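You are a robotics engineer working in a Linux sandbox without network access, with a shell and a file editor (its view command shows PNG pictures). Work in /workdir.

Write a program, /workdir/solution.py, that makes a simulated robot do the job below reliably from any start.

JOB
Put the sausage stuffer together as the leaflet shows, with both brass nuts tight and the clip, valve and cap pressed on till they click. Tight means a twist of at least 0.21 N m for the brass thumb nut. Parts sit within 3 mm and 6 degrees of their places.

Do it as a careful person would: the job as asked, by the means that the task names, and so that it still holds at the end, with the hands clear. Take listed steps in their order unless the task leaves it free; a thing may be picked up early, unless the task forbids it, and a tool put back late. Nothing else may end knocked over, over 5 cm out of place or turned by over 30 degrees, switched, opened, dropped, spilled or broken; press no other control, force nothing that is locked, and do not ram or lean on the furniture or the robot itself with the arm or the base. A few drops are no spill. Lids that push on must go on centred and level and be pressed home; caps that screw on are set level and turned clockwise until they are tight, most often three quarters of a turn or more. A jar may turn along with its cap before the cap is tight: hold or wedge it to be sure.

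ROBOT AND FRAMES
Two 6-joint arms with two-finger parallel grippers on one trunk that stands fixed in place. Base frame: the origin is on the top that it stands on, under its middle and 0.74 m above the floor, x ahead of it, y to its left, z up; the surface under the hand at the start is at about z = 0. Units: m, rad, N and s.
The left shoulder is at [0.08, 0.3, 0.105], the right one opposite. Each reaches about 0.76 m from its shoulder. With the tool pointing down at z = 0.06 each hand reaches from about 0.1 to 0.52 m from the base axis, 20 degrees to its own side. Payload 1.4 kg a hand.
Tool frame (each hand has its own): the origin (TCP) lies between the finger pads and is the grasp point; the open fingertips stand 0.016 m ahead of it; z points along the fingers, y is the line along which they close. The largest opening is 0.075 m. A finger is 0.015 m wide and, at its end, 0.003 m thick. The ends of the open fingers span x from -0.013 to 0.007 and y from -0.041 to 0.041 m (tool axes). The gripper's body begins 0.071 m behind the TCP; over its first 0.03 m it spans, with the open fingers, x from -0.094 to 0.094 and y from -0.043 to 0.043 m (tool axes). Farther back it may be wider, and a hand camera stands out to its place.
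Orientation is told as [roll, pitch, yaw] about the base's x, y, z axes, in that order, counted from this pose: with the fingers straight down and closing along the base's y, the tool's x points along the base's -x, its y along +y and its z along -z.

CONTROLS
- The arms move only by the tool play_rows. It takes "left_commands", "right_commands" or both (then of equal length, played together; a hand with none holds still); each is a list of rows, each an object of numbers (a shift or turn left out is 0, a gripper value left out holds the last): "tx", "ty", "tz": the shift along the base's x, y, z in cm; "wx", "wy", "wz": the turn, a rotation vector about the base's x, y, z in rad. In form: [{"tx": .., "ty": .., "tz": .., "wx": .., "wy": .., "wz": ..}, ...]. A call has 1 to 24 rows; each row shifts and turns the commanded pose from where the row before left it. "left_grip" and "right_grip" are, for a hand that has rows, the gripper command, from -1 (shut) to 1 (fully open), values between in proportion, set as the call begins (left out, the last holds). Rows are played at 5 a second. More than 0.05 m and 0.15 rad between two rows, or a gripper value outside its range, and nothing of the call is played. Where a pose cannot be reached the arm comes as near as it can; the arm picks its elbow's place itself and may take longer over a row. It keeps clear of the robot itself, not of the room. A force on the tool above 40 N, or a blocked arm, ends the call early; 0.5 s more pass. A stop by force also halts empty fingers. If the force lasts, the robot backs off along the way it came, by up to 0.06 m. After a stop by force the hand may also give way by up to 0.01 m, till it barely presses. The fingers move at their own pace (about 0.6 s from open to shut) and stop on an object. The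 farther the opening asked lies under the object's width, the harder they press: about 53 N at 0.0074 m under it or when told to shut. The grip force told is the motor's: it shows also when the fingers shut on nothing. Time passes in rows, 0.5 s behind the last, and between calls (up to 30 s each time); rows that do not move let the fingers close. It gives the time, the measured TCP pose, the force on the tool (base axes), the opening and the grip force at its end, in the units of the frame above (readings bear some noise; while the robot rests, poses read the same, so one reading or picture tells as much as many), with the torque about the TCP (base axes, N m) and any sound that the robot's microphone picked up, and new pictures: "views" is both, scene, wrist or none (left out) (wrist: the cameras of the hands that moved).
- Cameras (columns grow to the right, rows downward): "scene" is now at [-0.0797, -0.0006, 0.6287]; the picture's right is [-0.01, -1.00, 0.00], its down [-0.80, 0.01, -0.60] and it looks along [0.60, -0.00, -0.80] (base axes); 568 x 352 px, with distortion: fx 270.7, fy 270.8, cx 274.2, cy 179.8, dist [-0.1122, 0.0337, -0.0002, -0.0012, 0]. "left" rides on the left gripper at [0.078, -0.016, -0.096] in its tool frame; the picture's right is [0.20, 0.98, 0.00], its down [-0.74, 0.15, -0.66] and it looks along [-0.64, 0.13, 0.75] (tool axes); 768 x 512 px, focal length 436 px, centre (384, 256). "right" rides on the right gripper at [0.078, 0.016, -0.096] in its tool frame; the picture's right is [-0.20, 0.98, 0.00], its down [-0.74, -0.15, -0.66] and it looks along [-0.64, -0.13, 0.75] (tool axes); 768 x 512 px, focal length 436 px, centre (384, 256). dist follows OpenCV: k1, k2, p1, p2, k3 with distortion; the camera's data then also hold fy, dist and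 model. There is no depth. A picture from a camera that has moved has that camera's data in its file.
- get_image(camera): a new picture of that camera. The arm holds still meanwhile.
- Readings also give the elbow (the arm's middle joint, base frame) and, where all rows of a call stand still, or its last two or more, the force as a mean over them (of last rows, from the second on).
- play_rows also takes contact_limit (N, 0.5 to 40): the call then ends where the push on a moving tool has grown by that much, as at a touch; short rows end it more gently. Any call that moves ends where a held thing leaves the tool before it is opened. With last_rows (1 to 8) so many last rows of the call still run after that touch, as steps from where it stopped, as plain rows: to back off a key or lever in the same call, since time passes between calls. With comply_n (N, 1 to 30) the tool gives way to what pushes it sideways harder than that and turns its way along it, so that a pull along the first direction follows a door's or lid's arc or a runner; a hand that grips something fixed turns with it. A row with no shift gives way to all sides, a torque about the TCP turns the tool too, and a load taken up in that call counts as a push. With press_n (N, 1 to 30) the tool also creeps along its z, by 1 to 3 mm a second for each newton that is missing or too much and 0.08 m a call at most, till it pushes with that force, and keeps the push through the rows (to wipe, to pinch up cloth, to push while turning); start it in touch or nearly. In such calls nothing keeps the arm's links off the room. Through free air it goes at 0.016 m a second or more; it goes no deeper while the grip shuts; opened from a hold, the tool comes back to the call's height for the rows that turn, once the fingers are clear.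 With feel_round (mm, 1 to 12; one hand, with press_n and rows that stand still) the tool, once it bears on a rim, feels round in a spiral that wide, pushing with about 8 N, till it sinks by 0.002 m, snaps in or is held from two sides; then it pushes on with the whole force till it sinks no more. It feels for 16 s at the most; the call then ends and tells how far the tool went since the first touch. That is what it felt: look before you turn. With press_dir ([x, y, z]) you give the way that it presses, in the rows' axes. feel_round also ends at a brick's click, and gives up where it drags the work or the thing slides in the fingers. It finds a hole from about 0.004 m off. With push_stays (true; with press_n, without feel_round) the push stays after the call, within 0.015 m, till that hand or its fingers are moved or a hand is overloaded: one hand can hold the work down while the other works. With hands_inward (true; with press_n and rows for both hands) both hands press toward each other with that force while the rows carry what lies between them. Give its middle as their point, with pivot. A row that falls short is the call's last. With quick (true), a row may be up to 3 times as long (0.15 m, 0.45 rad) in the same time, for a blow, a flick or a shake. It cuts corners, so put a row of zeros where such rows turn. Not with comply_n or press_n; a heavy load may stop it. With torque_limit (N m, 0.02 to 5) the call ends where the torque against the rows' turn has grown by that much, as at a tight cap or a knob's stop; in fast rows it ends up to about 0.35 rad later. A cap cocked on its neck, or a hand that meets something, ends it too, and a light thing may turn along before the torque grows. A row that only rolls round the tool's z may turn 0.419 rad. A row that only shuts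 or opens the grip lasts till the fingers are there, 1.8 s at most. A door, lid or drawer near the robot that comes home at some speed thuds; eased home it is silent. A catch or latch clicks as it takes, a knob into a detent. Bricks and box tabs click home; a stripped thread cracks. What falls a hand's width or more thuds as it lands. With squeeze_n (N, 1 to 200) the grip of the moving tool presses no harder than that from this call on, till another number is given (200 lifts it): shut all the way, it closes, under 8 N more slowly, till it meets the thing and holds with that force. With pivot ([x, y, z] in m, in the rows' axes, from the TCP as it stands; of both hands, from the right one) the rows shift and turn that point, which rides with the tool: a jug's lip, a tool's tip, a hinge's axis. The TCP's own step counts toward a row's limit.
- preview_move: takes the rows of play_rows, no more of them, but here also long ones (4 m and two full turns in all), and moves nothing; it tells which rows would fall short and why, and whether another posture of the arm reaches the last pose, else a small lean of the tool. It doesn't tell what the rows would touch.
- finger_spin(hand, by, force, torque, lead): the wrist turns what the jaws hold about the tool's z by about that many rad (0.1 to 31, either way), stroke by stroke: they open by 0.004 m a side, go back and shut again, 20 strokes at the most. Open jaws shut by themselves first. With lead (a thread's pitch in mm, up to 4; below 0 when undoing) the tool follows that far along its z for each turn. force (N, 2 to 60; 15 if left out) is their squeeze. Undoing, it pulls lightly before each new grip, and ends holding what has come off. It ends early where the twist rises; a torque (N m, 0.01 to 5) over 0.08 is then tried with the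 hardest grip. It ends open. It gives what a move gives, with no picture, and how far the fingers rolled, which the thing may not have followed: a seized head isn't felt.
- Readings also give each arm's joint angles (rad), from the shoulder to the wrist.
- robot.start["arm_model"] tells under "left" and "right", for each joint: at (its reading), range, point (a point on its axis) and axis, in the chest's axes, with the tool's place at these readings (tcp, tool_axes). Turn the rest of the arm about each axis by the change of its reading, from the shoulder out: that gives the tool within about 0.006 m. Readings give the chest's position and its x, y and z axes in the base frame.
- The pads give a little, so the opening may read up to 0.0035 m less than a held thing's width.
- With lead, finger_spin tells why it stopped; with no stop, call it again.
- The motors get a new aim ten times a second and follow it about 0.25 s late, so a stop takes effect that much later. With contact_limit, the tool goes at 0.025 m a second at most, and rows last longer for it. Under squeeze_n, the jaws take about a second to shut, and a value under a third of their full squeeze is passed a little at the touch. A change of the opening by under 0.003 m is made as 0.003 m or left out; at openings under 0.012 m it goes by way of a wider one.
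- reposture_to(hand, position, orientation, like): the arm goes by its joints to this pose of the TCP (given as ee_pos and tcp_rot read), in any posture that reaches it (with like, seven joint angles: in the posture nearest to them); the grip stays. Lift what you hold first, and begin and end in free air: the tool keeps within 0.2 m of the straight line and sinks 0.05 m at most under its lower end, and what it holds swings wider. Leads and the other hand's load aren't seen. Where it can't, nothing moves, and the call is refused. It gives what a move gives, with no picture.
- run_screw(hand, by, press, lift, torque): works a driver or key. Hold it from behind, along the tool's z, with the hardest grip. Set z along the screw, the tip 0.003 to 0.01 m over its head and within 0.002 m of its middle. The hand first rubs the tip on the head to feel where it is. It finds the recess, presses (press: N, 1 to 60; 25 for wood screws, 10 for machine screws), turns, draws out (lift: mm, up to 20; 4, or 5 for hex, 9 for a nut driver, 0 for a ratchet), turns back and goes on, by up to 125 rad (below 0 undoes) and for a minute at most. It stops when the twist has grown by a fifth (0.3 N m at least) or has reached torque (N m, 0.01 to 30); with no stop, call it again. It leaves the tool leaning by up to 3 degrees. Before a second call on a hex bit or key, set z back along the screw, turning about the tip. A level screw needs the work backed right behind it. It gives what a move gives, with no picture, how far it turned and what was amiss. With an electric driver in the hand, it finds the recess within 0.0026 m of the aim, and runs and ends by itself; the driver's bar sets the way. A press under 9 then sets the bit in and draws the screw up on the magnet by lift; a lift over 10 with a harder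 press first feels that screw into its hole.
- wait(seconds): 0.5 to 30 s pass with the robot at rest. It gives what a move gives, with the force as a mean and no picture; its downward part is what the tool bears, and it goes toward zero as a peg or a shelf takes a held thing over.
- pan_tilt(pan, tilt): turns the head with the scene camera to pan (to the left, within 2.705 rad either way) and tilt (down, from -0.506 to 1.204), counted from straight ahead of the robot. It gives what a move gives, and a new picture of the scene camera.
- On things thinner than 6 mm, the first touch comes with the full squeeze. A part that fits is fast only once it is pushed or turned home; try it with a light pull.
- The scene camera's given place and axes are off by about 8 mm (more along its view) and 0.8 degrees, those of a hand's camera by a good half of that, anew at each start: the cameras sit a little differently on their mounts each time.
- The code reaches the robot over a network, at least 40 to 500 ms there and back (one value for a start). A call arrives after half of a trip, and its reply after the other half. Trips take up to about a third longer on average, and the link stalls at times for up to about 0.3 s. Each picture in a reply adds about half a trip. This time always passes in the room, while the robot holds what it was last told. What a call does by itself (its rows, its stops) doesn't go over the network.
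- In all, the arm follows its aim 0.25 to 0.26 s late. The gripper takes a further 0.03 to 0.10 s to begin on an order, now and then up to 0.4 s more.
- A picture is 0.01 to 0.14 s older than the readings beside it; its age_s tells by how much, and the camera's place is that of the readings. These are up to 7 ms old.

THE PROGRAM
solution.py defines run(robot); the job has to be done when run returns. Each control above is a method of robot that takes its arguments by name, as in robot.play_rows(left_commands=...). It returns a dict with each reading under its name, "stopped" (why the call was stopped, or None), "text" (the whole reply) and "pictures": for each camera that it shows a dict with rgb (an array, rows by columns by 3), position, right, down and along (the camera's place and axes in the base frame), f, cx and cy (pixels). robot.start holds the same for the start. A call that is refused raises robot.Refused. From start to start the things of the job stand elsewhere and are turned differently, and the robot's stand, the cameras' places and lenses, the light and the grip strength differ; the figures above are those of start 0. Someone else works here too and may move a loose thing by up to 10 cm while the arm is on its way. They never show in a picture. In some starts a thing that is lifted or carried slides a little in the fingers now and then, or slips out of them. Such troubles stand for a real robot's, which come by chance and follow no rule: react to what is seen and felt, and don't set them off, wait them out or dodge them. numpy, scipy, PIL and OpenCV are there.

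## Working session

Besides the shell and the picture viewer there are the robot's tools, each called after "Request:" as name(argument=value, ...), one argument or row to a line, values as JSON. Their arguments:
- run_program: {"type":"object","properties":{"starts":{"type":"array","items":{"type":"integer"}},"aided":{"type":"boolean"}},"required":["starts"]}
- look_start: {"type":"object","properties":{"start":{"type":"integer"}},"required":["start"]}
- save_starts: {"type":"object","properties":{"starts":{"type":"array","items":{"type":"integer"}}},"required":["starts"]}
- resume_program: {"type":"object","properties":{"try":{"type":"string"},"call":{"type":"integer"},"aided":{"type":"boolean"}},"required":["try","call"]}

Start 0 reads:
time_s: 0.0
left_ee_pos: [0.3999, 0.2965, 0.1321]
left_tcp_rot: [-0.009, -0.008, 0.009]
left_ft_force: [-0.2, -0.1, 0.1]
left_ft_torque: [-0.01, -0.02, 0.01]
left_width: 0.0751
left_grasp_force: 0.1
left_joint angles: [0.003, 0.435, 0.0, 1.264, 1.435, 1.562, 0.014]
left_elbow: [0.191, 0.2989, 0.344]
right_ee_pos: [0.3994, -0.2968, 0.1306]
right_tcp_rot: [0.007, -0.007, -0.011]
right_ft_force: [-0.3, -0.2, 0.2]
right_ft_torque: [0.04, -0.01, 0.0]
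right_width: 0.0751
right_grasp_force: 0.1
right_joint angles: [0.003, 0.435, 0.0, 1.271, 1.429, 1.564, 0.014]
right_elbow: [0.1912, -0.299, 0.345]
chest position: [-0.0002, -0.0, 0.105]
chest axes: [[1.0, 0.0, 0.0], [0.0, 1.0, 0.0], [0.0, 0.0, 1.0]]
head pan, tilt: [-0.007, 0.927]
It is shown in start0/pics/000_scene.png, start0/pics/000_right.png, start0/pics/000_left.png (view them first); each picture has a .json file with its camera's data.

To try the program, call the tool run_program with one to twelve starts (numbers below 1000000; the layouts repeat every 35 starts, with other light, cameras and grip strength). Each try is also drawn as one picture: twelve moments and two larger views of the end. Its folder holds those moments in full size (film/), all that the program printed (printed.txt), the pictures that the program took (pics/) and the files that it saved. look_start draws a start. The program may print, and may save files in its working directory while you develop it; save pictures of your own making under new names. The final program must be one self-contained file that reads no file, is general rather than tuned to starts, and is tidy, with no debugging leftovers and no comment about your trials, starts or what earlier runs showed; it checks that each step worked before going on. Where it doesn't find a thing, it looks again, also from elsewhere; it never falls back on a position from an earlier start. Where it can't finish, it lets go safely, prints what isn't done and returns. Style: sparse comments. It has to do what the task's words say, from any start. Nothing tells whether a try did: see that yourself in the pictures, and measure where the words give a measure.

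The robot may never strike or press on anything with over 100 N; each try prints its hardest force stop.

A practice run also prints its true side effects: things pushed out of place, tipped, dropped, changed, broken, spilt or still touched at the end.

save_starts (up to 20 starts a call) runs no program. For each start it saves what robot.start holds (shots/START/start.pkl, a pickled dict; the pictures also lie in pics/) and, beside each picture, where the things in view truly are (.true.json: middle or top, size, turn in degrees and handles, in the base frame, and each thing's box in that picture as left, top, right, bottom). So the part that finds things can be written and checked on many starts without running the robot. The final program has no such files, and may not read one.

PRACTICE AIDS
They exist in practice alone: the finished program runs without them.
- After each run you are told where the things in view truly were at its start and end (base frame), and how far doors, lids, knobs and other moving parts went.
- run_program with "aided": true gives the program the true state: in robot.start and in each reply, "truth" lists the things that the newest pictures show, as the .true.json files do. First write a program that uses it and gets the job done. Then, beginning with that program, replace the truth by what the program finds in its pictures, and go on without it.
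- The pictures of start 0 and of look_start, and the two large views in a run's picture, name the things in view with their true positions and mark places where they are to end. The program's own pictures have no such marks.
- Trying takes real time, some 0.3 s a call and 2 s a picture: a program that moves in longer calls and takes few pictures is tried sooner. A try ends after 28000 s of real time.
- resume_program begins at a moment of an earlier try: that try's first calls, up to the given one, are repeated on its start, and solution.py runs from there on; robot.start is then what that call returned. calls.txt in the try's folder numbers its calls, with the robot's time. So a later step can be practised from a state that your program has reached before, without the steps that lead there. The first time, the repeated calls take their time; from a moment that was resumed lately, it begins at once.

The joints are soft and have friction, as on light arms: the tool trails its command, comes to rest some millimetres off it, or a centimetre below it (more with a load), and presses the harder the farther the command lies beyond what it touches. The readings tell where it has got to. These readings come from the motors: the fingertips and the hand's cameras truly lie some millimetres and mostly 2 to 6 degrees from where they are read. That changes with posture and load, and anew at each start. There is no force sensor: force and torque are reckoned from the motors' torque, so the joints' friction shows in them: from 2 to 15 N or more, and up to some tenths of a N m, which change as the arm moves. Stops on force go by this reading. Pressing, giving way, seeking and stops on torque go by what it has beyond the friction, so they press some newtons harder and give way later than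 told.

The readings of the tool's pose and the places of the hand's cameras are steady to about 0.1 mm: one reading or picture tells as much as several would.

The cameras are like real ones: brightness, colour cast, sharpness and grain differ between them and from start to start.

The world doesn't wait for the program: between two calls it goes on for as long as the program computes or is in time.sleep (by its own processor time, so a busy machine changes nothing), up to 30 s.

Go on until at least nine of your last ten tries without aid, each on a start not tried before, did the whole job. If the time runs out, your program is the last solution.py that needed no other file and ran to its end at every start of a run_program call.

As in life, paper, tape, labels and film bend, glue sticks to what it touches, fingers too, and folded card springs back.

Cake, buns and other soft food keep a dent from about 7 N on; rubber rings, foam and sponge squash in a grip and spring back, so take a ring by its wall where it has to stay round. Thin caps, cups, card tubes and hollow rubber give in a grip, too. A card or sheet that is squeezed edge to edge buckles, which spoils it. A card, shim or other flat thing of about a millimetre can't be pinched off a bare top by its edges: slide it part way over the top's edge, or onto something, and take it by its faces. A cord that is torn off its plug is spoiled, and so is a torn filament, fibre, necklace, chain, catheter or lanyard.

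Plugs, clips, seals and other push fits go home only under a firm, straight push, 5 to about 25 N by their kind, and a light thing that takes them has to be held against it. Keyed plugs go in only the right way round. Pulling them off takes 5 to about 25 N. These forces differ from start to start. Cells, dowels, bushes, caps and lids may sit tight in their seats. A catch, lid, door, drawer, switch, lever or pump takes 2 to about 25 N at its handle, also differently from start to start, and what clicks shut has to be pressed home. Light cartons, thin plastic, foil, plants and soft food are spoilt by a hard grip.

```bash
cd /workdir; ls -laR . | head -50; for f in start0/pics/*.json; do echo $f; cat $f; echo; done; nproc; free -g; python3 -V; pip list 2>/dev/null
```

```text
.:
total 16
drwxr-xr-x  4 agent agent 4096 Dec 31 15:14 .
drwxr-xr-x 22 root  root  4096 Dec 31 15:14 ..
drwxr-xr-x  2 agent agent 4096 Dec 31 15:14 pics
drwxr-xr-x  3 agent agent 4096 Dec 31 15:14 start0

./pics:
total 8
drwxr-xr-x 2 agent agent 4096 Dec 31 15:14 .
drwxr-xr-x 4 agent agent 4096 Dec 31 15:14 ..

./start0:
total 12
drwxr-xr-x 3 agent agent 4096 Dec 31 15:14 .
drwxr-xr-x 4 agent agent 4096 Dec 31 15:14 ..
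drwxr-xr-x 2 agent agent 4096 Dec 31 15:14 pics

./start0/pics:
total 1280
drwxr-xr-x 2 agent agent   4096 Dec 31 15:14 .
drwxr-xr-x 3 agent agent   4096 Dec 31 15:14 ..
-rw-r--r-- 1 agent agent    196 Jan  1  1970 000_left.json
-rw-r--r-- 1 agent agent 497609 Jan  1  1970 000_left.png
-rw-r--r-- 1 agent agent    199 Jan  1  1970 000_right.json
-rw-r--r-- 1 agent agent 510593 Jan  1  1970 000_right.png
-rw-r--r-- 1 agent agent    278 Jan  1  1970 000_scene.json
-rw-r--r-- 1 agent agent 277217 Jan  1  1970 000_scene.png
start0/pics/000_left.json
{"position": [0.321, 0.2806, 0.2278], "right": [-0.2114, 0.9773, -0.0105], "down": [0.7316, 0.1654, 0.6614], "along": [0.6481, 0.1322, -0.75], "f": 436.4, "cx": 384.0, "cy": 256.0, "age_s": 0.106}
start0/pics/000_right.json
{"position": [0.3207, -0.2805, 0.2269], "right": [0.2136, 0.9769, 0.0084], "down": [0.7321, -0.1657, 0.6608], "along": [0.6468, -0.135, -0.7506], "f": 436.4, "cx": 384.0, "cy": 256.0, "age_s": 0.105}
start0/pics/000_scene.json
{"position": [-0.0797, -0.0006, 0.6287], "right": [-0.0076, -1.0, 0.0], "down": [-0.7993, 0.0061, -0.6009], "along": [0.6009, -0.0046, -0.7993], "f": 270.7, "cx": 274.2, "cy": 179.8, "fy": 270.8, "dist": [-0.1122, 0.0337, -0.0002, -0.0012, 0], "model": "radial", "age_s": 0.096}
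2
               total        used        free      shared  buff/cache   available
Mem:               3           0           3           0           0           3
Swap:              0           0           0
Python 3.13.15
```

View /workdir/start0/pics/000_scene.png

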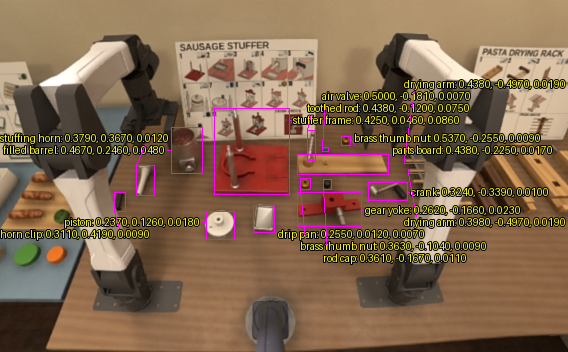

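View /workdir/start0/pics/000_right.png

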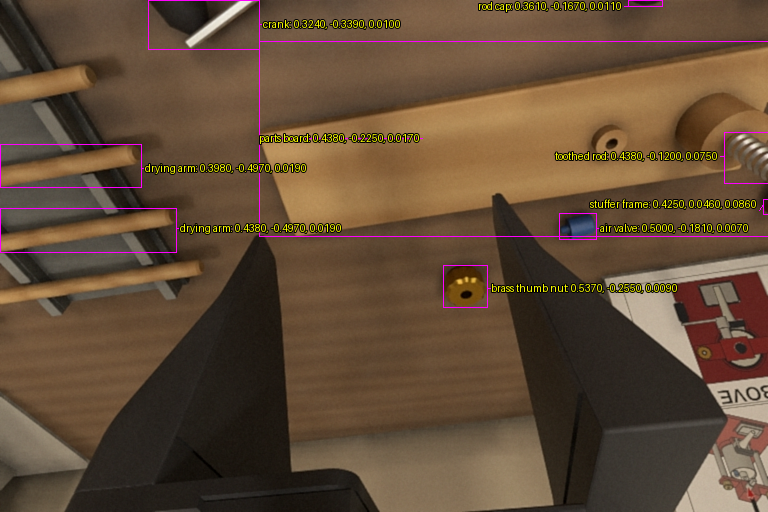

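View /workdir/start0/pics/000_left.png

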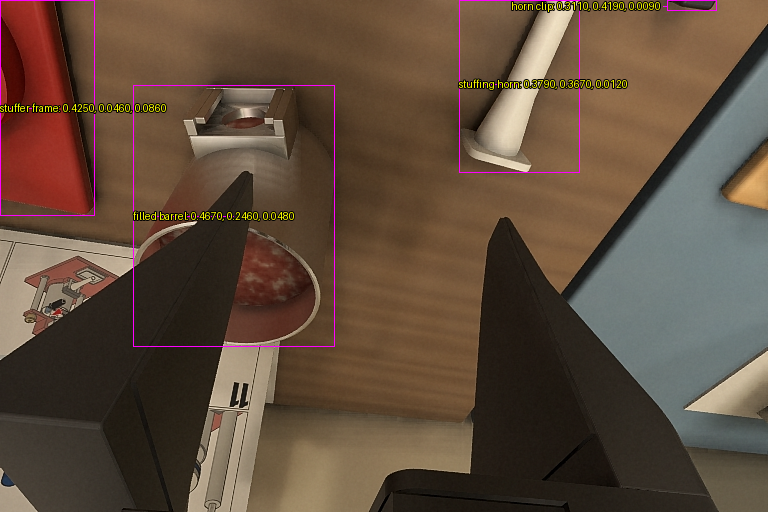

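Request:
save_starts(
  starts=[0,1,2,3,4,5,6,7,8,9,10,11,12,13,14,15,16,17,18,19],
)

```text
shots/0: start.pkl, pics/000_scene.true.json, pics/000_right.true.json, pics/000_left.true.json
shots/1: start.pkl, pics/000_scene.true.json, pics/000_right.true.json, pics/000_left.true.json
shots/2: start.pkl, pics/000_scene.true.json, pics/000_right.true.json, pics/000_left.true.json
shots/3: start.pkl, pics/000_scene.true.json, pics/000_right.true.json, pics/000_left.true.json
shots/4: start.pkl, pics/000_scene.true.json, pics/000_right.true.json, pics/000_left.true.json
shots/5: start.pkl, pics/000_scene.true.json, pics/000_right.true.json, pics/000_left.true.json
shots/6: start.pkl, pics/000_scene.true.json, pics/000_right.true.json, pics/000_left.true.json
shots/7: start.pkl, pics/000_scene.true.json, pics/000_right.true.json, pics/000_left.true.json
shots/8: start.pkl, pics/000_scene.true.json, pics/000_right.true.json, pics/000_left.true.json
shots/9: start.pkl, pics/000_scene.true.json, pics/000_right.true.json, pics/000_left.true.json
shots/10: start.pkl, pics/000_scene.true.json, pics/000_right.true.json, pics/000_left.true.json
shots/11: start.pkl, pics/000_scene.true.json, pics/000_right.true.json, pics/000_left.true.json
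shots/12: start.pkl, pics/000_scene.true.json, pics/000_right.true.json, pics/000_left.true.json
shots/13: start.pkl, pics/000_scene.true.json, pics/000_right.true.json, pics/000_left.true.json
shots/14: start.pkl, pics/000_scene.true.json, pics/000_right.true.json, pics/000_left.true.json
shots/15: start.pkl, pics/000_scene.true.json, pics/000_right.true.json, pics/000_left.true.json
shots/16: start.pkl, pics/000_scene.true.json, pics/000_right.true.json, pics/000_left.true.json
shots/17: start.pkl, pics/000_scene.true.json, pics/000_right.true.json, pics/000_left.true.json
shots/18: start.pkl, pics/000_scene.true.json, pics/000_right.true.json, pics/000_left.true.json
shots/19: start.pkl, pics/000_scene.true.json, pics/000_right.true.json, pics/000_left.true.json
```

```bash
cd /workdir; ls shots shots/0 shots/0/pics; cat shots/0/pics/*scene.true.json; python3 -c "
import numpy, scipy, cv2, PIL; print(numpy.__version__, scipy.__version__, cv2.__version__, PIL.__version__)"; python3 -c "import matplotlib" ; which gcc g++ cc
```

```text
shots:
0
1
10
11
12
13
14
15
16
17
18
19
2
3
4
5
6
7
8
9

shots/0:
pics
start.pkl

shots/0/pics:
000_left.json
000_left.png
000_left.true.json
000_right.json
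000_right.png
000_right.true.json
000_scene.json
000_scene.png
000_scene.true.json
{"time_s": 0.0, "things": [{"name": "stuffer frame", "centre": [0.425, 0.046, 0.086], "size": [0.18, 0.21, 0.171], "yaw": -2.0, "tilt": 0, "foot_top_z": [0.0, 0.171], "box": [214, 108, 289, 194]}, {"name": "drip pan", "centre": [0.255, 0.012, 0.007], "size": [0.072, 0.05, 0.014], "yaw": -5.0, "tilt": 0, "foot_top_z": [0.0, 0.014], "box": [253, 205, 274, 232]}, {"name": "filled barrel", "centre": [0.467, 0.246, 0.048], "size": [0.079, 0.092, 0.095], "yaw": -77.0, "tilt": 0, "foot_top_z": [0.0, 0.095], "box": [171, 127, 202, 173]}, {"name": "stuffing horn", "centre": [0.379, 0.367, 0.012], "size": [0.034, 0.086, 0.034], "yaw": -93.0, "tilt": 7, "foot_top_z": [-0.01, 0.034], "box": [136, 165, 154, 195]}, {"name": "piston", "centre": [0.237, 0.126, 0.018], "size": [0.072, 0.072, 0.036], "yaw": 121.0, "tilt": 0, "foot_top_z": [0.0, 0.036], "box": [206, 211, 234, 239]}, {"name": "gear yoke", "centre": [0.262, -0.166, 0.023], "size": [0.172, 0.09, 0.045], "yaw": -84.0, "tilt": 0, "foot_top_z": [0.0, 0.045], "box": [297, 192, 361, 226]}, {"name": "toothed rod", "centre": [0.438, -0.12, 0.075], "size": [0.012, 0.012, 0.129], "yaw": -90.0, "tilt": 0, "foot_top_z": [0.01, 0.139], "box": [307, 130, 315, 160]}, {"name": "crank", "centre": [0.324, -0.339, 0.01], "size": [0.091, 0.065, 0.021], "yaw": -69.0, "tilt": 0, "foot_top_z": [0.0, 0.021], "box": [368, 182, 407, 200]}, {"name": "horn clip", "centre": [0.311, 0.419, 0.009], "size": [0.052, 0.015, 0.018], "yaw": -173.0, "tilt": 0, "foot_top_z": [0.0, 0.018], "box": [114, 192, 125, 211]}, {"name": "air valve", "centre": [0.5, -0.181, 0.007], "size": [0.014, 0.014, 0.02], "yaw": -84.0, "tilt": 90, "foot_top_z": [0.0, 0.014], "box": [322, 147, 328, 151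]}, {"name": "brass thumb nut", "centre": [0.537, -0.255, 0.009], "size": [0.028, 0.028, 0.018], "yaw": 56.0, "tilt": 0, "foot_top_z": [0.0, 0.018], "box": [341, 136, 350, 145]}, {"name": "brass thumb nut", "centre": [0.363, -0.104, 0.009], "size": [0.028, 0.028, 0.018], "yaw": 28.0, "tilt": 0, "foot_top_z": [0.0, 0.018], "box": [300, 178, 310, 189]}, {"name": "rod cap", "centre": [0.361, -0.167, 0.011], "size": [0.022, 0.022, 0.021], "yaw": 161.0, "tilt": 0, "foot_top_z": [0.0, 0.021], "box": [323, 179, 331, 189]}, {"name": "parts board", "centre": [0.438, -0.225, 0.017], "size": [0.27, 0.07, 0.034], "yaw": -90.0, "tilt": 0, "foot_top_z": [0.0, 0.034], "box": [297, 154, 388, 174]}, {"name": "drying arm", "centre": [0.398, -0.497, 0.019], "size": [0.15, 0.01, 0.01], "yaw": -90.0, "tilt": 0, "foot_top_z": [0.014, 0.024], "box": [408, 169, 425, 173]}, {"name": "drying arm", "centre": [0.438, -0.497, 0.019], "size": [0.15, 0.01, 0.01], "yaw": -90.0, "tilt": 0, "foot_top_z": [0.014, 0.024], "box": [404, 159, 425, 163]}]}2.3.5 1.16.1 4.12.0 12.3.0Traceback (most recent call last):
  File "<string>", line 1, in <module>
    import matplotlib
ModuleNotFoundError: No module named 'matplotlib'
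which: no gcc in (/usr/local/sbin:/usr/local/bin:/usr/sbin:/usr/bin:/sbin:/bin)
which: no g++ in (/usr/local/sbin:/usr/local/bin:/usr/sbin:/usr/bin:/sbin:/bin)
which: no cc in (/usr/local/sbin:/usr/local/bin:/usr/sbin:/usr/bin:/sbin:/bin)
```

Request:
save_starts(
  starts=[20,21,22,23,24,25,26,27,28,29,30,31,32,33,34],
)

```text
shots/20: start.pkl, pics/000_scene.true.json, pics/000_right.true.json, pics/000_left.true.json
shots/21: start.pkl, pics/000_scene.true.json, pics/000_right.true.json, pics/000_left.true.json
shots/22: start.pkl, pics/000_scene.true.json, pics/000_right.true.json, pics/000_left.true.json
shots/23: start.pkl, pics/000_scene.true.json, pics/000_right.true.json, pics/000_left.true.json
shots/24: start.pkl, pics/000_scene.true.json, pics/000_right.true.json, pics/000_left.true.json
shots/25: start.pkl, pics/000_scene.true.json, pics/000_right.true.json, pics/000_left.true.json
shots/26: start.pkl, pics/000_scene.true.json, pics/000_right.true.json, pics/000_left.true.json
shots/27: start.pkl, pics/000_scene.true.json, pics/000_right.true.json, pics/000_left.true.json
start 28: the simulator could not run this start; take another
shots/29: start.pkl, pics/000_scene.true.json, pics/000_right.true.json, pics/000_left.true.json
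shots/30: start.pkl, pics/000_scene.true.json, pics/000_right.true.json, pics/000_left.true.json
shots/31: start.pkl, pics/000_scene.true.json, pics/000_right.true.json, pics/000_left.true.json
shots/32: start.pkl, pics/000_scene.true.json, pics/000_right.true.json, pics/000_left.true.json
shots/33: start.pkl, pics/000_scene.true.json, pics/000_right.true.json, pics/000_left.true.json
shots/34: start.pkl, pics/000_scene.true.json, pics/000_right.true.json, pics/000_left.true.json
```

```bash
cd /workdir; python3 - <<'E'
import pickle, json, numpy as np
s=pickle.load(open('shots/0/start.pkl','rb'))
for k,v in s.items():
    if k=='pictures':
        for c,p in v.items(): print(c,{a:(b if a!='rgb' else b.shape) for a,b in p.items()})
    elif k=='text': print('text',v[:1500])
    else: print(k,v)
from PIL import Image
ims=[]
W=Image.new('RGB',(568*3,352*3))
for i in range(9):
    s=pickle.load(open(f'shots/{i}/start.pkl','rb'))
    W.paste(Image.fromarray(s['pictures']['scene']['rgb']),(568*(i%3),352*(i//3)))
W.save('/tmp/m.png')
E
```

```text
stopped None
text time_s: 0.0
left_ee_pos: [0.3999, 0.2965, 0.1321]
left_tcp_rot: [-0.009, -0.008, 0.009]
left_ft_force: [-0.2, -0.1, 0.1]
left_ft_torque: [-0.01, -0.02, 0.01]
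left_width: 0.0751
left_grasp_force: 0.1
left_joint angles: [0.003, 0.435, 0.0, 1.264, 1.435, 1.562, 0.014]
left_elbow: [0.191, 0.2989, 0.344]
right_ee_pos: [0.3994, -0.2968, 0.1306]
right_tcp_rot: [0.007, -0.007, -0.011]
right_ft_force: [-0.3, -0.2, 0.2]
right_ft_torque: [0.04, -0.01, 0.0]
right_width: 0.0751
right_grasp_force: 0.1
right_joint angles: [0.003, 0.435, 0.0, 1.271, 1.429, 1.564, 0.014]
right_elbow: [0.1912, -0.299, 0.345]
chest position: [-0.0002, -0.0, 0.105]
chest axes: [[1.0, 0.0, 0.0], [0.0, 1.0, 0.0], [0.0, 0.0, 1.0]]
head pan, tilt: [-0.007, 0.927]
time_s 0.0
left_ee_pos [0.3999, 0.2965, 0.1321]
left_tcp_rot [-0.009, -0.008, 0.009]
left_ft_force [-0.2, -0.1, 0.1]
left_ft_torque [-0.01, -0.02, 0.01]
left_width 0.0751
left_grasp_force 0.1
left_joint angles [0.003, 0.435, 0.0, 1.264, 1.435, 1.562, 0.014]
left_elbow [0.191, 0.2989, 0.344]
right_ee_pos [0.3994, -0.2968, 0.1306]
right_tcp_rot [0.007, -0.007, -0.011]
right_ft_force [-0.3, -0.2, 0.2]
right_ft_torque [0.04, -0.01, 0.0]
right_width 0.0751
right_grasp_force 0.1
right_joint angles [0.003, 0.435, 0.0, 1.271, 1.429, 1.564, 0.014]
right_elbow [0.1912, -0.299, 0.345]
chest position [-0.0002, -0.0, 0.105]
chest axes [[1.0, 0.0, 0.0], [0.0, 1.0, 0.0], [0.0, 0.0, 1.0]]
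head pan, tilt [-0.007, 0.927]
scene {'position': array([-7.970e-02, -6.000e-04,  6.287e-01]), 'right': array([-0.0076, -1.    ,  0.    ]), 'down': array([-0.7993,  0.0061, -0.6009]), 'along': array([ 0.6009, -0.0046, -0.7993]), 'f': 270.7, 'cx': 274.2, 'cy': 179.8, 'fy': 270.8, 'dist': array([-0.1122,  0.0337, -0.0002, -0.0012,  0.    ]), 'model': 'radial', 'age_s': 0.096, 'rgb': (352, 568, 3)}
right {'position': array([ 0.3207, -0.2805,  0.2269]), 'right': array([0.2136, 0.9769, 0.0084]), 'down': array([ 0.7321, -0.1657,  0.6608]), 'along': array([ 0.6468, -0.135 , -0.7506]), 'f': 436.4, 'cx': 384.0, 'cy': 256.0, 'age_s': 0.105, 'rgb': (512, 768, 3)}
left {'position': array([0.321 , 0.2806, 0.2278]), 'right': array([-0.2114,  0.9773, -0.0105]), 'down': array([0.7316, 0.1654, 0.6614]), 'along': array([ 0.6481,  0.1322, -0.75  ]), 'f': 436.4, 'cx': 384.0, 'cy': 256.0, 'age_s': 0.106, 'rgb': (512, 768, 3)}
arm_model {'left': {'at': [0.00401, 0.43511, 0.0, 1.26327, 1.43501, 1.56242, 0.01344], 'range': [[-2.58309, 3.01942], [-1.53589, 2.05949], [0.0, 0.0], [0.03491, 3.05433], [-1.53589, 1.53589], [0.03491, 3.10669], [-2.05949, 2.05949]], 'point': [[0.06, 0.3, -0.0409], [0.08, 0.2999, 0.0], [0.08, 0.2999, 0.0], [0.1913, 0.2994, 0.2394], [0.4419, 0.2984, 0.2678], [0.482, 0.2983, 0.1941], [0.4428, 0.2982, 0.1585]], 'axis': [[0.0, 0.0, -1.0], [0.0041, 1.0, 0.0], [0.0, 0.0, 0.0], [0.0041, 1.0, 0.0], [0.0041, 1.0, 0.0], [1.0, -0.0041, 0.0084], [-0.0083, 0.0084, 0.9999]], 'slides': [False, False, False, False, False, False, False], 'tcp': [0.3999, 0.2966, 0.0272], 'tool_axes': [[-0.9999, -0.0093, -0.0083], [-0.0092, 0.9999, -0.0084], [0.0083, -0.0084, -0.9999]]}, 'right': {'at': [0.00401, 0.43424, 0.0, 1.27043, 1.43012, 1.56329, 0.01466], 'range': [[-2.58309, 3.01942], [-1.53589,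 2.05949], [0.0, 0.0], [0.03491, 3.05433], [-1.53589, 1.53589], [0.03491, 3.10669], [-2.05949, 2.05949]], 'point': [[0.06, -0.3, -0.0409], [0.08, -0.2999, 0.0], [0.08, -0.2999, 0.0], [0.1911, -0.2995, 0.2395], [0.4419, -0.2985, 0.2663], [0.4819, -0.2983, 0.1926], [0.4426, -0.2982, 0.157]], 'axis': [[0.0, 0.0, 1.0], [-0.004, 1.0, 0.0], [0.0, 0.0, 0.0], [-0.004, 1.0, 0.0], [-0.004, 1.0, 0.0], [-1.0, -0.004, -0.0068], [0.0068, 0.0075, -1.0]], 'slides': [False, False, False, False, False, False, False], 'tcp': [0.3995, -0.2968, 0.0257], 'tool_axes': [[-0.9999, 0.0106, -0.0067], [0.0106, 0.9999, 0.0076], [0.0068, 0.0075, -1.0]]}}
```

View /tmp/m.png

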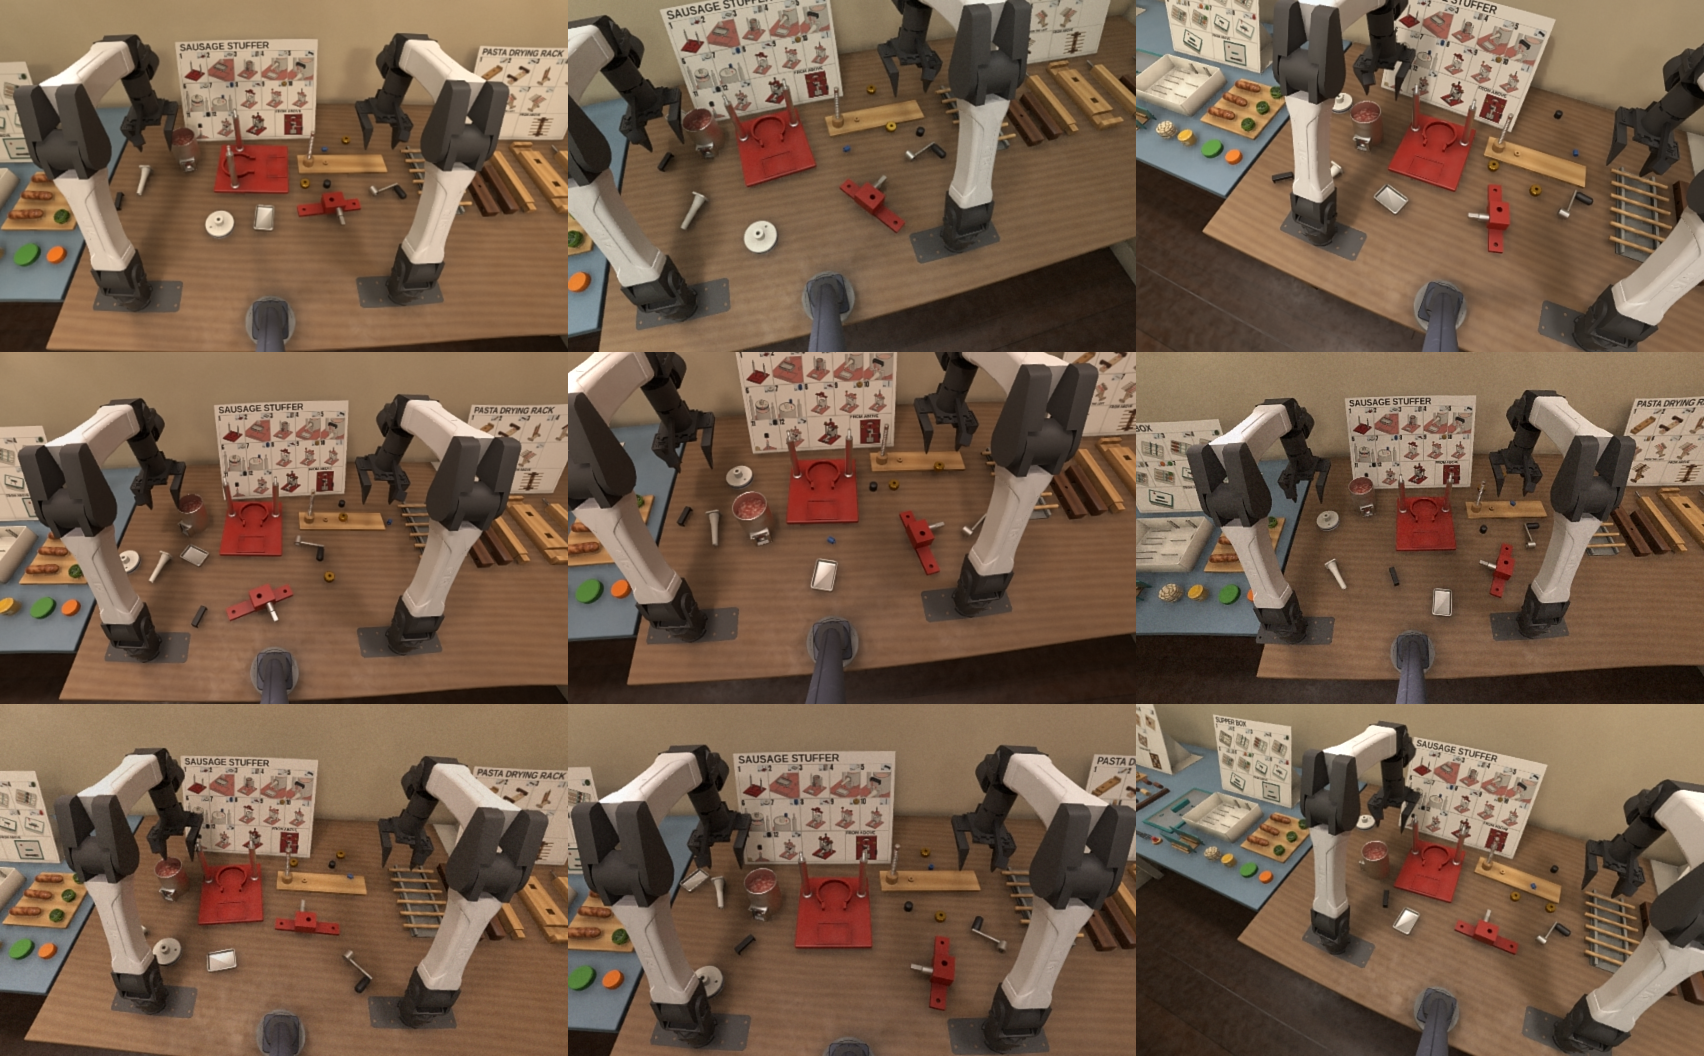

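```bash
cd /workdir; cat > tab.py <<'E'
import json,glob,os,collections
T={}
for i in range(35):
    if not os.path.exists(f'shots/{i}'): continue
    d={}
    for f in glob.glob(f'shots/{i}/pics/*.true.json'):
        for t in json.load(open(f))['things']:
            d[(t['name'],tuple(t['centre']))]=t
    T[i]=list(d.values())
names=['stuffer frame','parts board','filled barrel','drip pan','stuffing horn','horn clip','piston','air valve','gear yoke','crank','rod cap','brass thumb nut']
if __name__=='__main__':
  for n in names:
    print(n, set(tuple(t['size']) for i in T for t in T[i] if t['name']==n))
    print('  '+' | '.join(f"{i}:{int(t['centre'][0]*1000)},{int(t['centre'][1]*1000)},{int(t['centre'][2]*1000)},{int(t['yaw'])}"+(f",t{t['tilt']}" if t['tilt'] else '') for i in T for t in T[i] if t['name']==n))
  print(collections.Counter(t['name'] for i in T for t in T[i]))
E
python3 tab.py
```

```text
stuffer frame {(0.18, 0.21, 0.171)}
  0:425,46,86,-2 | 1:414,62,86,-85 | 2:373,139,86,-90 | 3:411,58,86,-92 | 4:392,-1,86,-94 | 5:390,-47,86,-90 | 6:375,160,86,-83 | 7:355,40,86,-89 | 8:388,151,86,-86 | 9:401,-36,86,-91 | 10:378,-50,86,-90 | 11:386,54,86,-90 | 12:345,57,86,-89 | 13:357,164,86,-95 | 14:364,-63,86,92 | 15:368,92,86,-108 | 16:409,252,86,-95 | 17:392,25,86,-91 | 18:411,-21,86,-98 | 19:365,38,86,-93 | 20:359,41,86,-90 | 21:390,-39,86,-93 | 22:413,257,86,-93 | 23:378,50,86,-90 | 24:338,142,86,-93 | 25:381,58,86,-96 | 26:345,244,86,-87 | 27:247,57,86,-166 | 29:382,166,86,-90 | 30:368,140,86,-81 | 31:409,6,86,-93 | 32:396,-57,86,-87 | 33:387,32,86,-89 | 34:340,174,86,-82
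parts board {(0.27, 0.07, 0.034)}
  0:438,-225,17,-90 | 1:438,-225,17,-90 | 3:428,-223,17,-92 | 4:472,-277,17,-93 | 5:438,-325,17,-90 | 7:456,-217,17,-89 | 9:430,-369,17,-92 | 10:443,-331,17,-90 | 11:445,-195,17,-94 | 12:457,-203,17,-83 | 14:438,-325,17,-90 | 15:438,-225,17,-90 | 17:438,-225,17,-90 | 18:458,-293,17,-91 | 19:419,-215,17,-87 | 20:450,-209,17,-93 | 21:424,-362,17,-85 | 23:423,-271,17,-91 | 25:438,-225,17,-90 | 27:434,-293,17,-86 | 31:430,-285,17,-92 | 32:438,-325,17,-90 | 33:438,-225,17,-90
filled barrel {(0.079, 0.092, 0.095)}
  0:467,246,48,-77 | 1:466,231,48,-95 | 2:350,322,48,-86 | 3:430,242,48,-123 | 4:289,162,48,-76 | 5:469,150,48,-73 | 6:384,334,48,-102 | 7:370,215,48,-103 | 8:322,317,48,179 | 9:463,134,48,-108 | 10:322,117,48,35 | 11:414,252,48,-111 | 12:425,221,48,-92 | 13:587,460,48,31 | 14:294,126,48,86 | 15:441,275,48,179 | 16:338,427,48,114 | 17:290,216,48,41 | 18:431,196,48,-150 | 19:445,239,48,177 | 20:418,229,48,-166 | 21:442,129,48,115 | 22:566,562,48,-171 | 23:462,223,48,98 | 24:358,327,48,-140 | 25:354,411,48,-13 | 26:431,406,48,-88 | 27:442,54,48,-26 | 29:443,354,48,-23 | 30:379,309,48,-178 | 31:440,174,48,-56 | 32:219,12,48,6 | 33:184,163,48,6 | 34:443,387,48,-112
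drip pan {(0.072, 0.05, 0.014)}
  0:255,12,7,-5 | 1:587,326,7,42 | 2:193,186,7,72 | 3:311,224,7,-118 | 4:150,9,7,165 | 5:126,-80,7,173 | 6:164,153,7,104 | 7:447,432,7,-35 | 8:188,153,7,174 | 9:155,16,7,147 | 10:118,16,7,-167 | 11:154,134,7,-105 | 12:388,440,7,-89 | 13:407,453,7,114 | 14:176,-96,7,58 | 16:225,290,7,-31 | 18:215,22,7,-152 | 19:286,243,7,-13 | 20:179,371,7,-172 | 21:189,52,7,-9 | 22:454,530,7,-45 | 23:197,244,7,4 | 24:122,423,7,170 | 25:199,116,7,-46 | 26:283,596,7,105 | 27:316,350,7,145 | 29:304,335,7,39 | 30:78,444,7,57 | 31:436,381,7,139 | 32:256,132,7,-65 | 33:188,333,7,122 | 34:290,345,7,81
stuffing horn {(0.034, 0.086, 0.034)}
  0:379,367,12,-93,t7 | 1:263,274,12,-125,t7 | 2:183,357,12,-106,t7 | 3:270,318,12,-111,t7 | 4:294,276,12,-83,t7 | 5:208,207,12,-57,t7 | 6:201,401,12,-117,t7 | 7:399,345,12,-73,t7 | 9:393,282,12,-57,t7 | 10:310,226,12,-104,t7 | 11:210,221,12,-76,t7 | 12:271,289,12,-89,t7 | 13:242,327,12,-92,t7 | 14:242,236,12,-54,t7 | 15:260,264,12,-60,t7 | 16:195,436,12,-95,t7 | 17:275,345,12,-86,t7 | 18:258,258,12,-65,t7 | 19:283,367,12,-108,t7 | 20:168,232,12,-127,t7 | 21:274,183,12,-57,t7 | 22:328,402,12,-72,t7 | 23:315,265,12,-70,t7 | 24:232,370,12,-115,t7 | 25:334,234,12,-107,t7 | 26:212,483,12,-114,t7 | 27:316,267,12,-84,t7 | 29:312,470,12,-99,t7 | 31:267,290,12,-87,t7 | 32:414,92,12,-119,t7 | 33:300,301,12,-84,t7 | 34:191,369,12,-66,t7
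horn clip {(0.052, 0.015, 0.018)}
  0:311,419,9,-173 | 1:433,352,9,-28 | 2:148,466,9,-54 | 3:131,183,9,159 | 4:342,364,9,-17 | 5:204,47,9,18 | 7:253,245,9,-37 | 8:231,236,9,20 | 9:169,233,9,-3 | 10:423,190,9,3 | 11:279,392,9,-28 | 12:315,374,9,25 | 13:299,393,9,-14 | 14:361,292,9,51 | 15:526,308,9,76 | 16:143,525,9,157 | 17:166,269,9,-178 | 18:334,134,9,-75 | 20:192,101,9,104 | 21:458,238,9,-46 | 22:241,299,9,-66 | 23:228,173,9,-123 | 24:201,503,9,162 | 25:453,254,9,-161 | 27:463,213,9,138 | 29:229,556,9,19 | 30:298,357,9,-124 | 31:486,283,9,-143 | 32:499,118,9,-83 | 33:593,396,9,98 | 34:477,476,9,174
piston {(0.072, 0.072, 0.036)}
  0:237,126,18,121 | 1:164,119,18,-39 | 2:435,456,18,3 | 3:290,420,18,-160 | 4:457,228,18,-133 | 5:405,268,18,-160 | 6:177,298,18,-82 | 7:157,311,18,-91 | 8:497,453,18,-26 | 9:617,200,18,6 | 10:448,278,18,-79 | 11:397,451,18,-147 | 12:481,390,18,-8 | 13:159,230,18,103 | 14:450,211,18,-73 | 15:439,425,18,66 | 16:467,586,18,-139 | 17:438,285,18,-61 | 18:555,228,18,159 | 19:416,399,18,113 | 20:461,389,18,-101 | 21:186,294,18,118 | 22:137,491,18,178 | 23:506,389,18,-129 | 24:567,486,18,84 | 25:585,370,18,133 | 26:471,599,18,-173 | 27:477,308,18,-142 | 29:499,486,18,-135 | 30:499,452,18,-61 | 31:600,323,18,-82 | 32:478,266,18,-36 | 33:418,297,18,-13
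air valve {(0.014, 0.014, 0.02)}
  0:500,-181,7,-84,t90 | 1:351,-122,7,109,t90 | 2:512,-229,7,-81,t90 | 3:419,-380,7,142,t90 | 4:237,-14,7,-128,t90 | 5:456,-349,17,125,t90 | 6:445,-198,17,151,t90 | 7:504,-229,10,65,t180 | 8:437,-165,17,-62,t90 | 9:365,-179,7,-93,t90 | 10:364,-343,7,21,t90 | 11:291,-237,7,-41,t90 | 12:377,-269,7,-173,t90 | 13:356,-113,7,82,t90 | 14:241,-343,7,-156,t90 | 15:490,-234,7,-7,t90 | 16:350,46,7,-157,t90 | 17:510,-278,7,-67,t90 | 18:523,-346,7,34,t90 | 19:212,-32,7,58,t90 | 20:518,-393,7,-59,t90 | 21:482,-160,7,172,t90 | 22:465,129,7,42,t90 | 23:511,112,7,-136,t90 | 24:489,-132,7,-10,t90 | 25:395,-346,7,86,t90 | 26:520,265,7,42,t90 | 27:548,-307,7,-7,t90 | 29:457,16,7,171,t90 | 30:415,-216,17,-6,t90 | 31:238,-315,7,-176,t90 | 32:347,-431,7,-62,t90 | 33:386,-295,7,-42,t90 | 34:346,32,7,3,t90
gear yoke {(0.172, 0.09, 0.045)}
  0:262,-166,23,-84 | 1:196,-159,23,34 | 2:235,-37,23,-166 | 3:147,25,23,-68 | 4:221,-245,23,11 | 5:228,-240,23,156 | 6:295,-62,23,87 | 7:202,-179,23,167 | 8:250,-66,23,87 | 9:211,-249,23,-82 | 10:279,-282,23,86 | 11:210,-231,23,-92 | 12:286,-170,23,-19 | 13:274,-94,23,-81 | 14:215,-255,23,10 | 15:243,-151,23,5 | 16:170,88,23,180 | 17:181,-120,23,108 | 18:261,-224,23,169 | 19:265,-147,23,3 | 20:246,-187,23,3 | 21:258,-312,23,30 | 22:172,113,23,-15 | 23:192,-133,23,-96 | 24:279,-79,23,52 | 25:228,-183,23,21 | 26:189,48,23,-15 | 27:183,-184,23,100 | 29:273,-38,23,-90 | 30:264,-65,23,9 | 31:270,-182,23,157 | 32:118,-136,23,159 | 33:168,-155,23,-160 | 34:159,-39,23,40
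crank {(0.091, 0.065, 0.021)}
  0:324,-339,10,-69 | 1:281,-315,10,-68 | 2:335,-241,10,-12 | 3:323,-106,10,-104 | 4:234,-389,10,-52 | 5:329,-385,10,3 | 6:151,-172,10,-135 | 7:289,-340,10,60 | 8:296,-241,10,-22 | 9:322,-415,10,-71 | 11:311,-121,10,92 | 12:207,-305,10,164 | 13:613,-182,10,64 | 15:219,-349,10,-141 | 16:189,-53,10,4 | 17:231,-289,10,-142 | 18:256,-386,10,157 | 19:244,-285,10,-7 | 20:223,-329,10,-74 | 21:234,-453,10,167 | 22:179,-60,10,-175 | 23:264,-310,10,158 | 24:232,-249,10,71 | 25:216,-345,10,-22 | 26:132,-94,10,37 | 27:219,-359,10,8 | 29:131,-164,10,-82 | 30:225,-208,10,12 | 31:174,-351,10,-97 | 32:212,-424,10,-61 | 33:305,-309,10,161 | 34:176,-233,10,178
rod cap {(0.022, 0.022, 0.021)}
  0:361,-167,11,161 | 1:357,-329,11,79 | 2:639,-167,11,132 | 3:503,-238,11,-83 | 4:389,-136,11,74 | 5:357,-231,11,12 | 6:499,-147,11,9 | 7:368,-149,11,-148 | 8:543,-226,11,-169 | 9:506,-286,11,-112 | 10:430,-167,11,147 | 11:235,-112,11,73 | 12:491,-253,21,58 | 13:336,-227,11,-140 | 14:402,80,11,-151 | 15:548,-250,11,-8 | 16:291,61,11,-151 | 17:346,-149,11,31 | 18:385,-197,11,113 | 19:338,-347,11,116 | 20:265,-102,11,-163 | 21:205,-177,11,107 | 22:563,-10,11,-130 | 23:557,-353,11,93 | 24:532,-153,11,-76,t98 | 25:229,-77,11,-13 | 26:398,-129,21,51 | 27:512,-205,11,-80 | 29:357,32,11,157 | 30:351,-166,11,103 | 31:537,-302,11,159 | 32:578,-334,11,166 | 33:499,-174,11,144 | 34:569,-245,11,-107
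brass thumb nut {(0.028, 0.028, 0.018)}
  0:537,-255,9,56 | 0:363,-104,9,28 | 1:544,-247,9,35 | 1:389,-255,12,126,t15 | 2:377,-22,9,-69 | 2:345,-138,9,-150 | 3:231,-152,9,43 | 3:433,-227,19,25 | 4:389,-192,9,-144 | 4:435,-328,19,-169 | 5:535,-259,9,178 | 5:603,-351,9,6 | 6:499,-23,9,-178 | 6:544,-179,9,103 | 7:561,-221,9,-25 | 7:338,-225,9,8 | 8:383,-117,9,-62 | 8:384,-224,9,-92 | 9:522,-358,9,83 | 9:628,-397,9,-165 | 10:559,-473,9,123 | 10:512,-158,9,-90 | 11:388,-392,9,90 | 11:553,-289,9,22 | 12:322,-311,9,77 | 12:451,-192,19,-19 | 13:376,-25,9,-23 | 13:474,-248,19,-91 | 14:343,-348,9,-92 | 14:526,-319,9,150 | 15:381,-159,9,137 | 15:547,-310,9,65 | 16:553,-66,9,-174 | 16:302,119,9,-21 | 17:498,-180,9,-1 | 17:336,-244,9,135 | 18:621,-304,9,-108 | 19:574,-156,9,-31 | 19:400,-268,19,-32 | 20:503,-83,13,103,t30 | 20:378,-344,9,32 | 21:321,-185,9,-178 | 21:660,-350,9,-107 | 22:338,2,9,-145 | 22:302,-124,9,-28 | 23:501,-216,9,-120 | 23:408,-203,19,-50 | 24:449,-244,19,-23 | 24:356,-228,9,-75 | 25:448,-350,19,137 | 25:512,-228,9,-173 | 26:529,-36,9,-11 | 26:362,62,14,-96,t90 | 27:451,-234,19,-67 | 27:559,-244,9,-96 | 29:174,100,9,83 | 29:564,-81,9,81 | 30:532,-120,9,-150 | 30:462,-189,19,-74 | 31:370,-329,14,-89,t90 | 31:505,-369,9,165 | 32:406,-380,19,-61 | 32:247,-293,9,73 | 33:593,-169,9,-52 | 33:315,-206,9,50 | 34:542,-109,9,98 | 34:559,-297,9,158
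Counter({'brass thumb nut': 67, 'drying arm': 65, 'stuffer frame': 34, 'filled barrel': 34, 'gear yoke': 34, 'toothed rod': 34, 'air valve': 34, 'rod cap': 34, 'piston': 33, 'drip pan': 32, 'stuffing horn': 32, 'crank': 32, 'horn clip': 31, 'parts board': 23, 'broccoli rabe bundle': 17, 'dowel rest': 5, 'serving board': 3})
```

```bash
cd /workdir; cat > solution.py <<'E'
import numpy as np, pickle
from scipy.spatial.transform import Rotation as Rot
R0=np.diag([-1.,1,-1])
def rpy2R(r): return Rot.from_euler('xyz',r).as_matrix()@R0
class A:
    def __init__(s,robot):
        s.r=robot; s.last=robot.start; s.log=[]
    def pose(s,h): return np.array(s.last[h+'_ee_pos']), rpy2R(s.last[h+'_tcp_rot'])
    def go(s,h,p,R,views='none',grip=None):
        p0,Rc=s.pose(h)
        d=np.array(p)-p0; w=Rot.from_matrix(R@Rc.T).as_rotvec()
        n=int(max(1,np.ceil(np.linalg.norm(d)/0.03),np.ceil(np.linalg.norm(w)/0.12)))
        rows=[dict(tx=d[0]*100/n,ty=d[1]*100/n,tz=d[2]*100/n,wx=w[0]/n,wy=w[1]/n,wz=w[2]/n)]*n
        kw={h+'_commands':rows,'views':views}
        if grip is not None: kw[h+'_grip']=grip
        s.last=s.r.play_rows(**kw); s.log.append(s.last)
        q,Rq=s.pose(h)
        print(h,'err',np.round((q-p)*1000,1),np.round(np.degrees(Rot.from_matrix(Rq@R.T).as_rotvec()),2),s.last['stopped'],s.last[h+'_ft_force'],s.last['time_s'])
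def run(robot):
    a=A(robot)
    a.go('left',[0.38,0.25,0.32],rpy2R([0,-0.5,0]))
    print(a.last['text'])
    a.go('left',[0.50,0.14,0.32],rpy2R([0,-0.5,-0.13]),views='both')
    print(a.last['text']); print({k:v for k,v in a.last.items() if k not in('text','pictures')})
    a.go('left',[0.53,0.16,0.24],rpy2R([0,-0.5,-0.13]),views='wrist')
    a.go('left',[0.53,0.07,0.27],rpy2R([0,-0.5,-0.13]),views='wrist')
    a.go('left',[0.53,-0.01,0.27],rpy2R([0,-0.5,-0.13]),views='wrist')
    a.go('left',[0.53,-0.01,0.27],rpy2R([0,-0.5,-0.13]))
    a.go('left',[0.53,-0.01,0.27],rpy2R([0,-0.5,-0.13]))
    print(robot.preview_move(left_commands=[dict(tx=30)])['text'])
    print(robot.pan_tilt(pan=0.1,tilt=0.6)['text'])
    print([k for k in dir(robot) if not k.startswith('_')])
    pickle.dump(a.log,open('log.pkl','wb'))
E
```

```text
(no output)
```

Request:
run_program(
  starts=[0],
  aided=true,
)

```text
start 0: the program ran to its end; ended at 8 s after 9 calls; force stops 0; side effects: none; picture: runs/003_start0/film.png
truly, at the start (base frame, m): stuffer frame middle [0.425, 0.046, 0.086], turned -2.0 degrees; drip pan middle [0.255, 0.012, 0.007], turned -5.0 degrees; filled barrel middle [0.467, 0.246, 0.048], turned -77.0 degrees; stuffing horn middle [0.379, 0.367, 0.012], turned -93.0 degrees; piston middle [0.237, 0.126, 0.018], turned 121.0 degrees; gear yoke middle [0.262, -0.166, 0.023], turned -84.0 degrees; toothed rod middle [0.438, -0.12, 0.075], turned -90.0 degrees; crank middle [0.324, -0.339, 0.01], turned -69.0 degrees; horn clip middle [0.311, 0.419, 0.009], turned -173.0 degrees; air valve middle [0.5, -0.181, 0.007], turned -84.0 degrees; brass thumb nut middle [0.537, -0.255, 0.009], turned 56.0 degrees; brass thumb nut middle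 [0.363, -0.104, 0.009], turned 28.0 degrees; rod cap middle [0.361, -0.167, 0.011], turned 161.0 degrees; parts board middle [0.438, -0.225, 0.017], turned -90.0 degrees; drying arm middle [0.398, -0.497, 0.019], turned -90.0 degrees; drying arm middle [0.438, -0.497, 0.019], turned -90.0 degrees
truly, at the end (base frame, m): stuffer frame middle [0.425, 0.046, 0.086], turned -2.0 degrees; drip pan middle [0.255, 0.012, 0.007], turned -5.0 degrees; filled barrel middle [0.467, 0.246, 0.048], turned -77.0 degrees; stuffing horn middle [0.379, 0.367, 0.012], turned -93.0 degrees; piston middle [0.237, 0.126, 0.018], turned 121.0 degrees; gear yoke middle [0.262, -0.166, 0.023], turned -84.0 degrees; toothed rod middle [0.438, -0.12, 0.075], turned -90.0 degrees; crank middle [0.324, -0.339, 0.01], turned -69.0 degrees; air valve middle [0.5, -0.181, 0.007], turned -84.0 degrees; brass thumb nut middle [0.537, -0.255, 0.009], turned 56.0 degrees; brass thumb nut middle [0.363, -0.104, 0.009], turned 28.0 degrees; rod cap middle [0.361, -0.167, 0.011], turned 161.0 degrees; parts board middle [0.438, -0.225, 0.017], turned -90.0 degrees; drying arm middle [0.398, -0.497, 0.019], turned -90.0 degrees; drying arm middle [0.438, -0.497, 0.019], turned -90.0 degrees; drying arm middle [0.358, -0.497, 0.019], turned -90.0 degrees
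 0.065, 0.021], 'yaw': -69.0, 'tilt': 0, 'foot_top_z': [0.0, 0.021]}, {'name': 'horn clip', 'centre': [0.311, 0.419, 0.009], 'size': [0.052, 0.015, 0.018], 'yaw': -173.0, 'tilt': 0, 'foot_top_z': [0.0, 0.018]}, {'name': 'air valve', 'centre': [0.5, -0.181, 0.007], 'size': [0.014, 0.014, 0.02], 'yaw': -84.0, 'tilt': 90, 'foot_top_z': [0.0, 0.014]}, {'name': 'brass thumb nut', 'centre': [0.537, -0.255, 0.009], 'size': [0.028, 0.028, 0.018], 'yaw': 56.0, 'tilt': 0, 'foot_top_z': [0.0, 0.018]}, {'name': 'brass thumb nut', 'centre': [0.363, -0.104, 0.009], 'size': [0.028, 0.028, 0.018], 'yaw': 28.0, 'tilt': 0, 'foot_top_z': [0.0, 0.018]}, {'name': 'rod cap', 'centre': [0.361, -0.167, 0.011], 'size': [0.022, 0.022, 0.021], 'yaw': 161.0, 'tilt': 0, 'foot_top_z': [0.0, 0.021]}, {'name': 'parts board', 'centre': [0.438, -0.225, 0.017], 'size': [0.27, 0.07, 0.034], 'yaw': -90.0, 'tilt': 0, 'foot_top_z': [0.0, 0.034]}, {'name': 'drying arm', 'centre': [0.398, -0.497, 0.019], 'size': [0.15, 0.01, 0.01], 'yaw': -90.0, 'tilt': 0, 'foot_top_z': [0.014, 0.024]}, {'name': 'drying arm', 'centre': [0.438, -0.497, 0.019], 'size': [0.15, 0.01, 0.01], 'yaw': -90.0, 'tilt': 0, 'foot_top_z': [0.014, 0.024]}]}
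left err [-56.8  43.1   1.6] [-0.33  3.78  2.67] None [-4.2, 1.7, -3.3] 3.8
left err [-54.5 125.4 -27.8] [-0.02  3.17  2.57] None [-6.3, 2.9, -5.7] 4.5
left err [-56.4 198.  -28.8] [-0.11  3.3   2.34] None [-6.8, 2.6, -4.8] 5.3
left err [-54.1 188.9 -29.1] [-0.21  2.79  2.26] None [-6.3, 3.0, -5.8] 6.1
left err [-53.7 180.4 -29.1] [-0.34  2.52  2.03] None [-6.0, 2.4, -4.5] 6.9
left hand would fall short: row 1 (row 1: joint 4 at its end (1 is at the shoulder); short by 0.297 m and 0.0 rad; no clear posture reaches the last pose from here)
time_s: 8.2
left_ee_pos: [0.4762, 0.1702, 0.2409]
left_tcp_rot: [-0.012, -0.459, -0.087]
left_ft_force: [-3.7, 2.1, -2.1]
left_ft_torque: [0.05, 0.08, -0.06]
left_width: 0.0751
left_grasp_force: 0.0
left_joint angles: [0.316, 0.604, 0.0, 0.553, 1.534, 1.66, 0.206]
left_elbow: [0.2209, 0.247, 0.322]
right_ee_pos: [0.3994, -0.2967, 0.1306]
right_tcp_rot: [0.007, -0.007, -0.011]
right_ft_force: [0.5, 0.5, -0.2]
right_ft_torque: [0.01, 0.04, 0.0]
right_width: 0.0751
right_grasp_force: 0.0
right_joint angles: [0.003, 0.435, 0.0, 1.271, 1.429, 1.564, 0.014]
right_elbow: [0.1912, -0.299, 0.345]
chest position: [-0.0002, -0.0, 0.105]
chest axes: [[1.0, 0.0, 0.0], [0.0, 1.0, 0.0], [0.0, 0.0, 1.0]]
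head pan, tilt: [0.099, 0.602]
['Refused', 'start']
```

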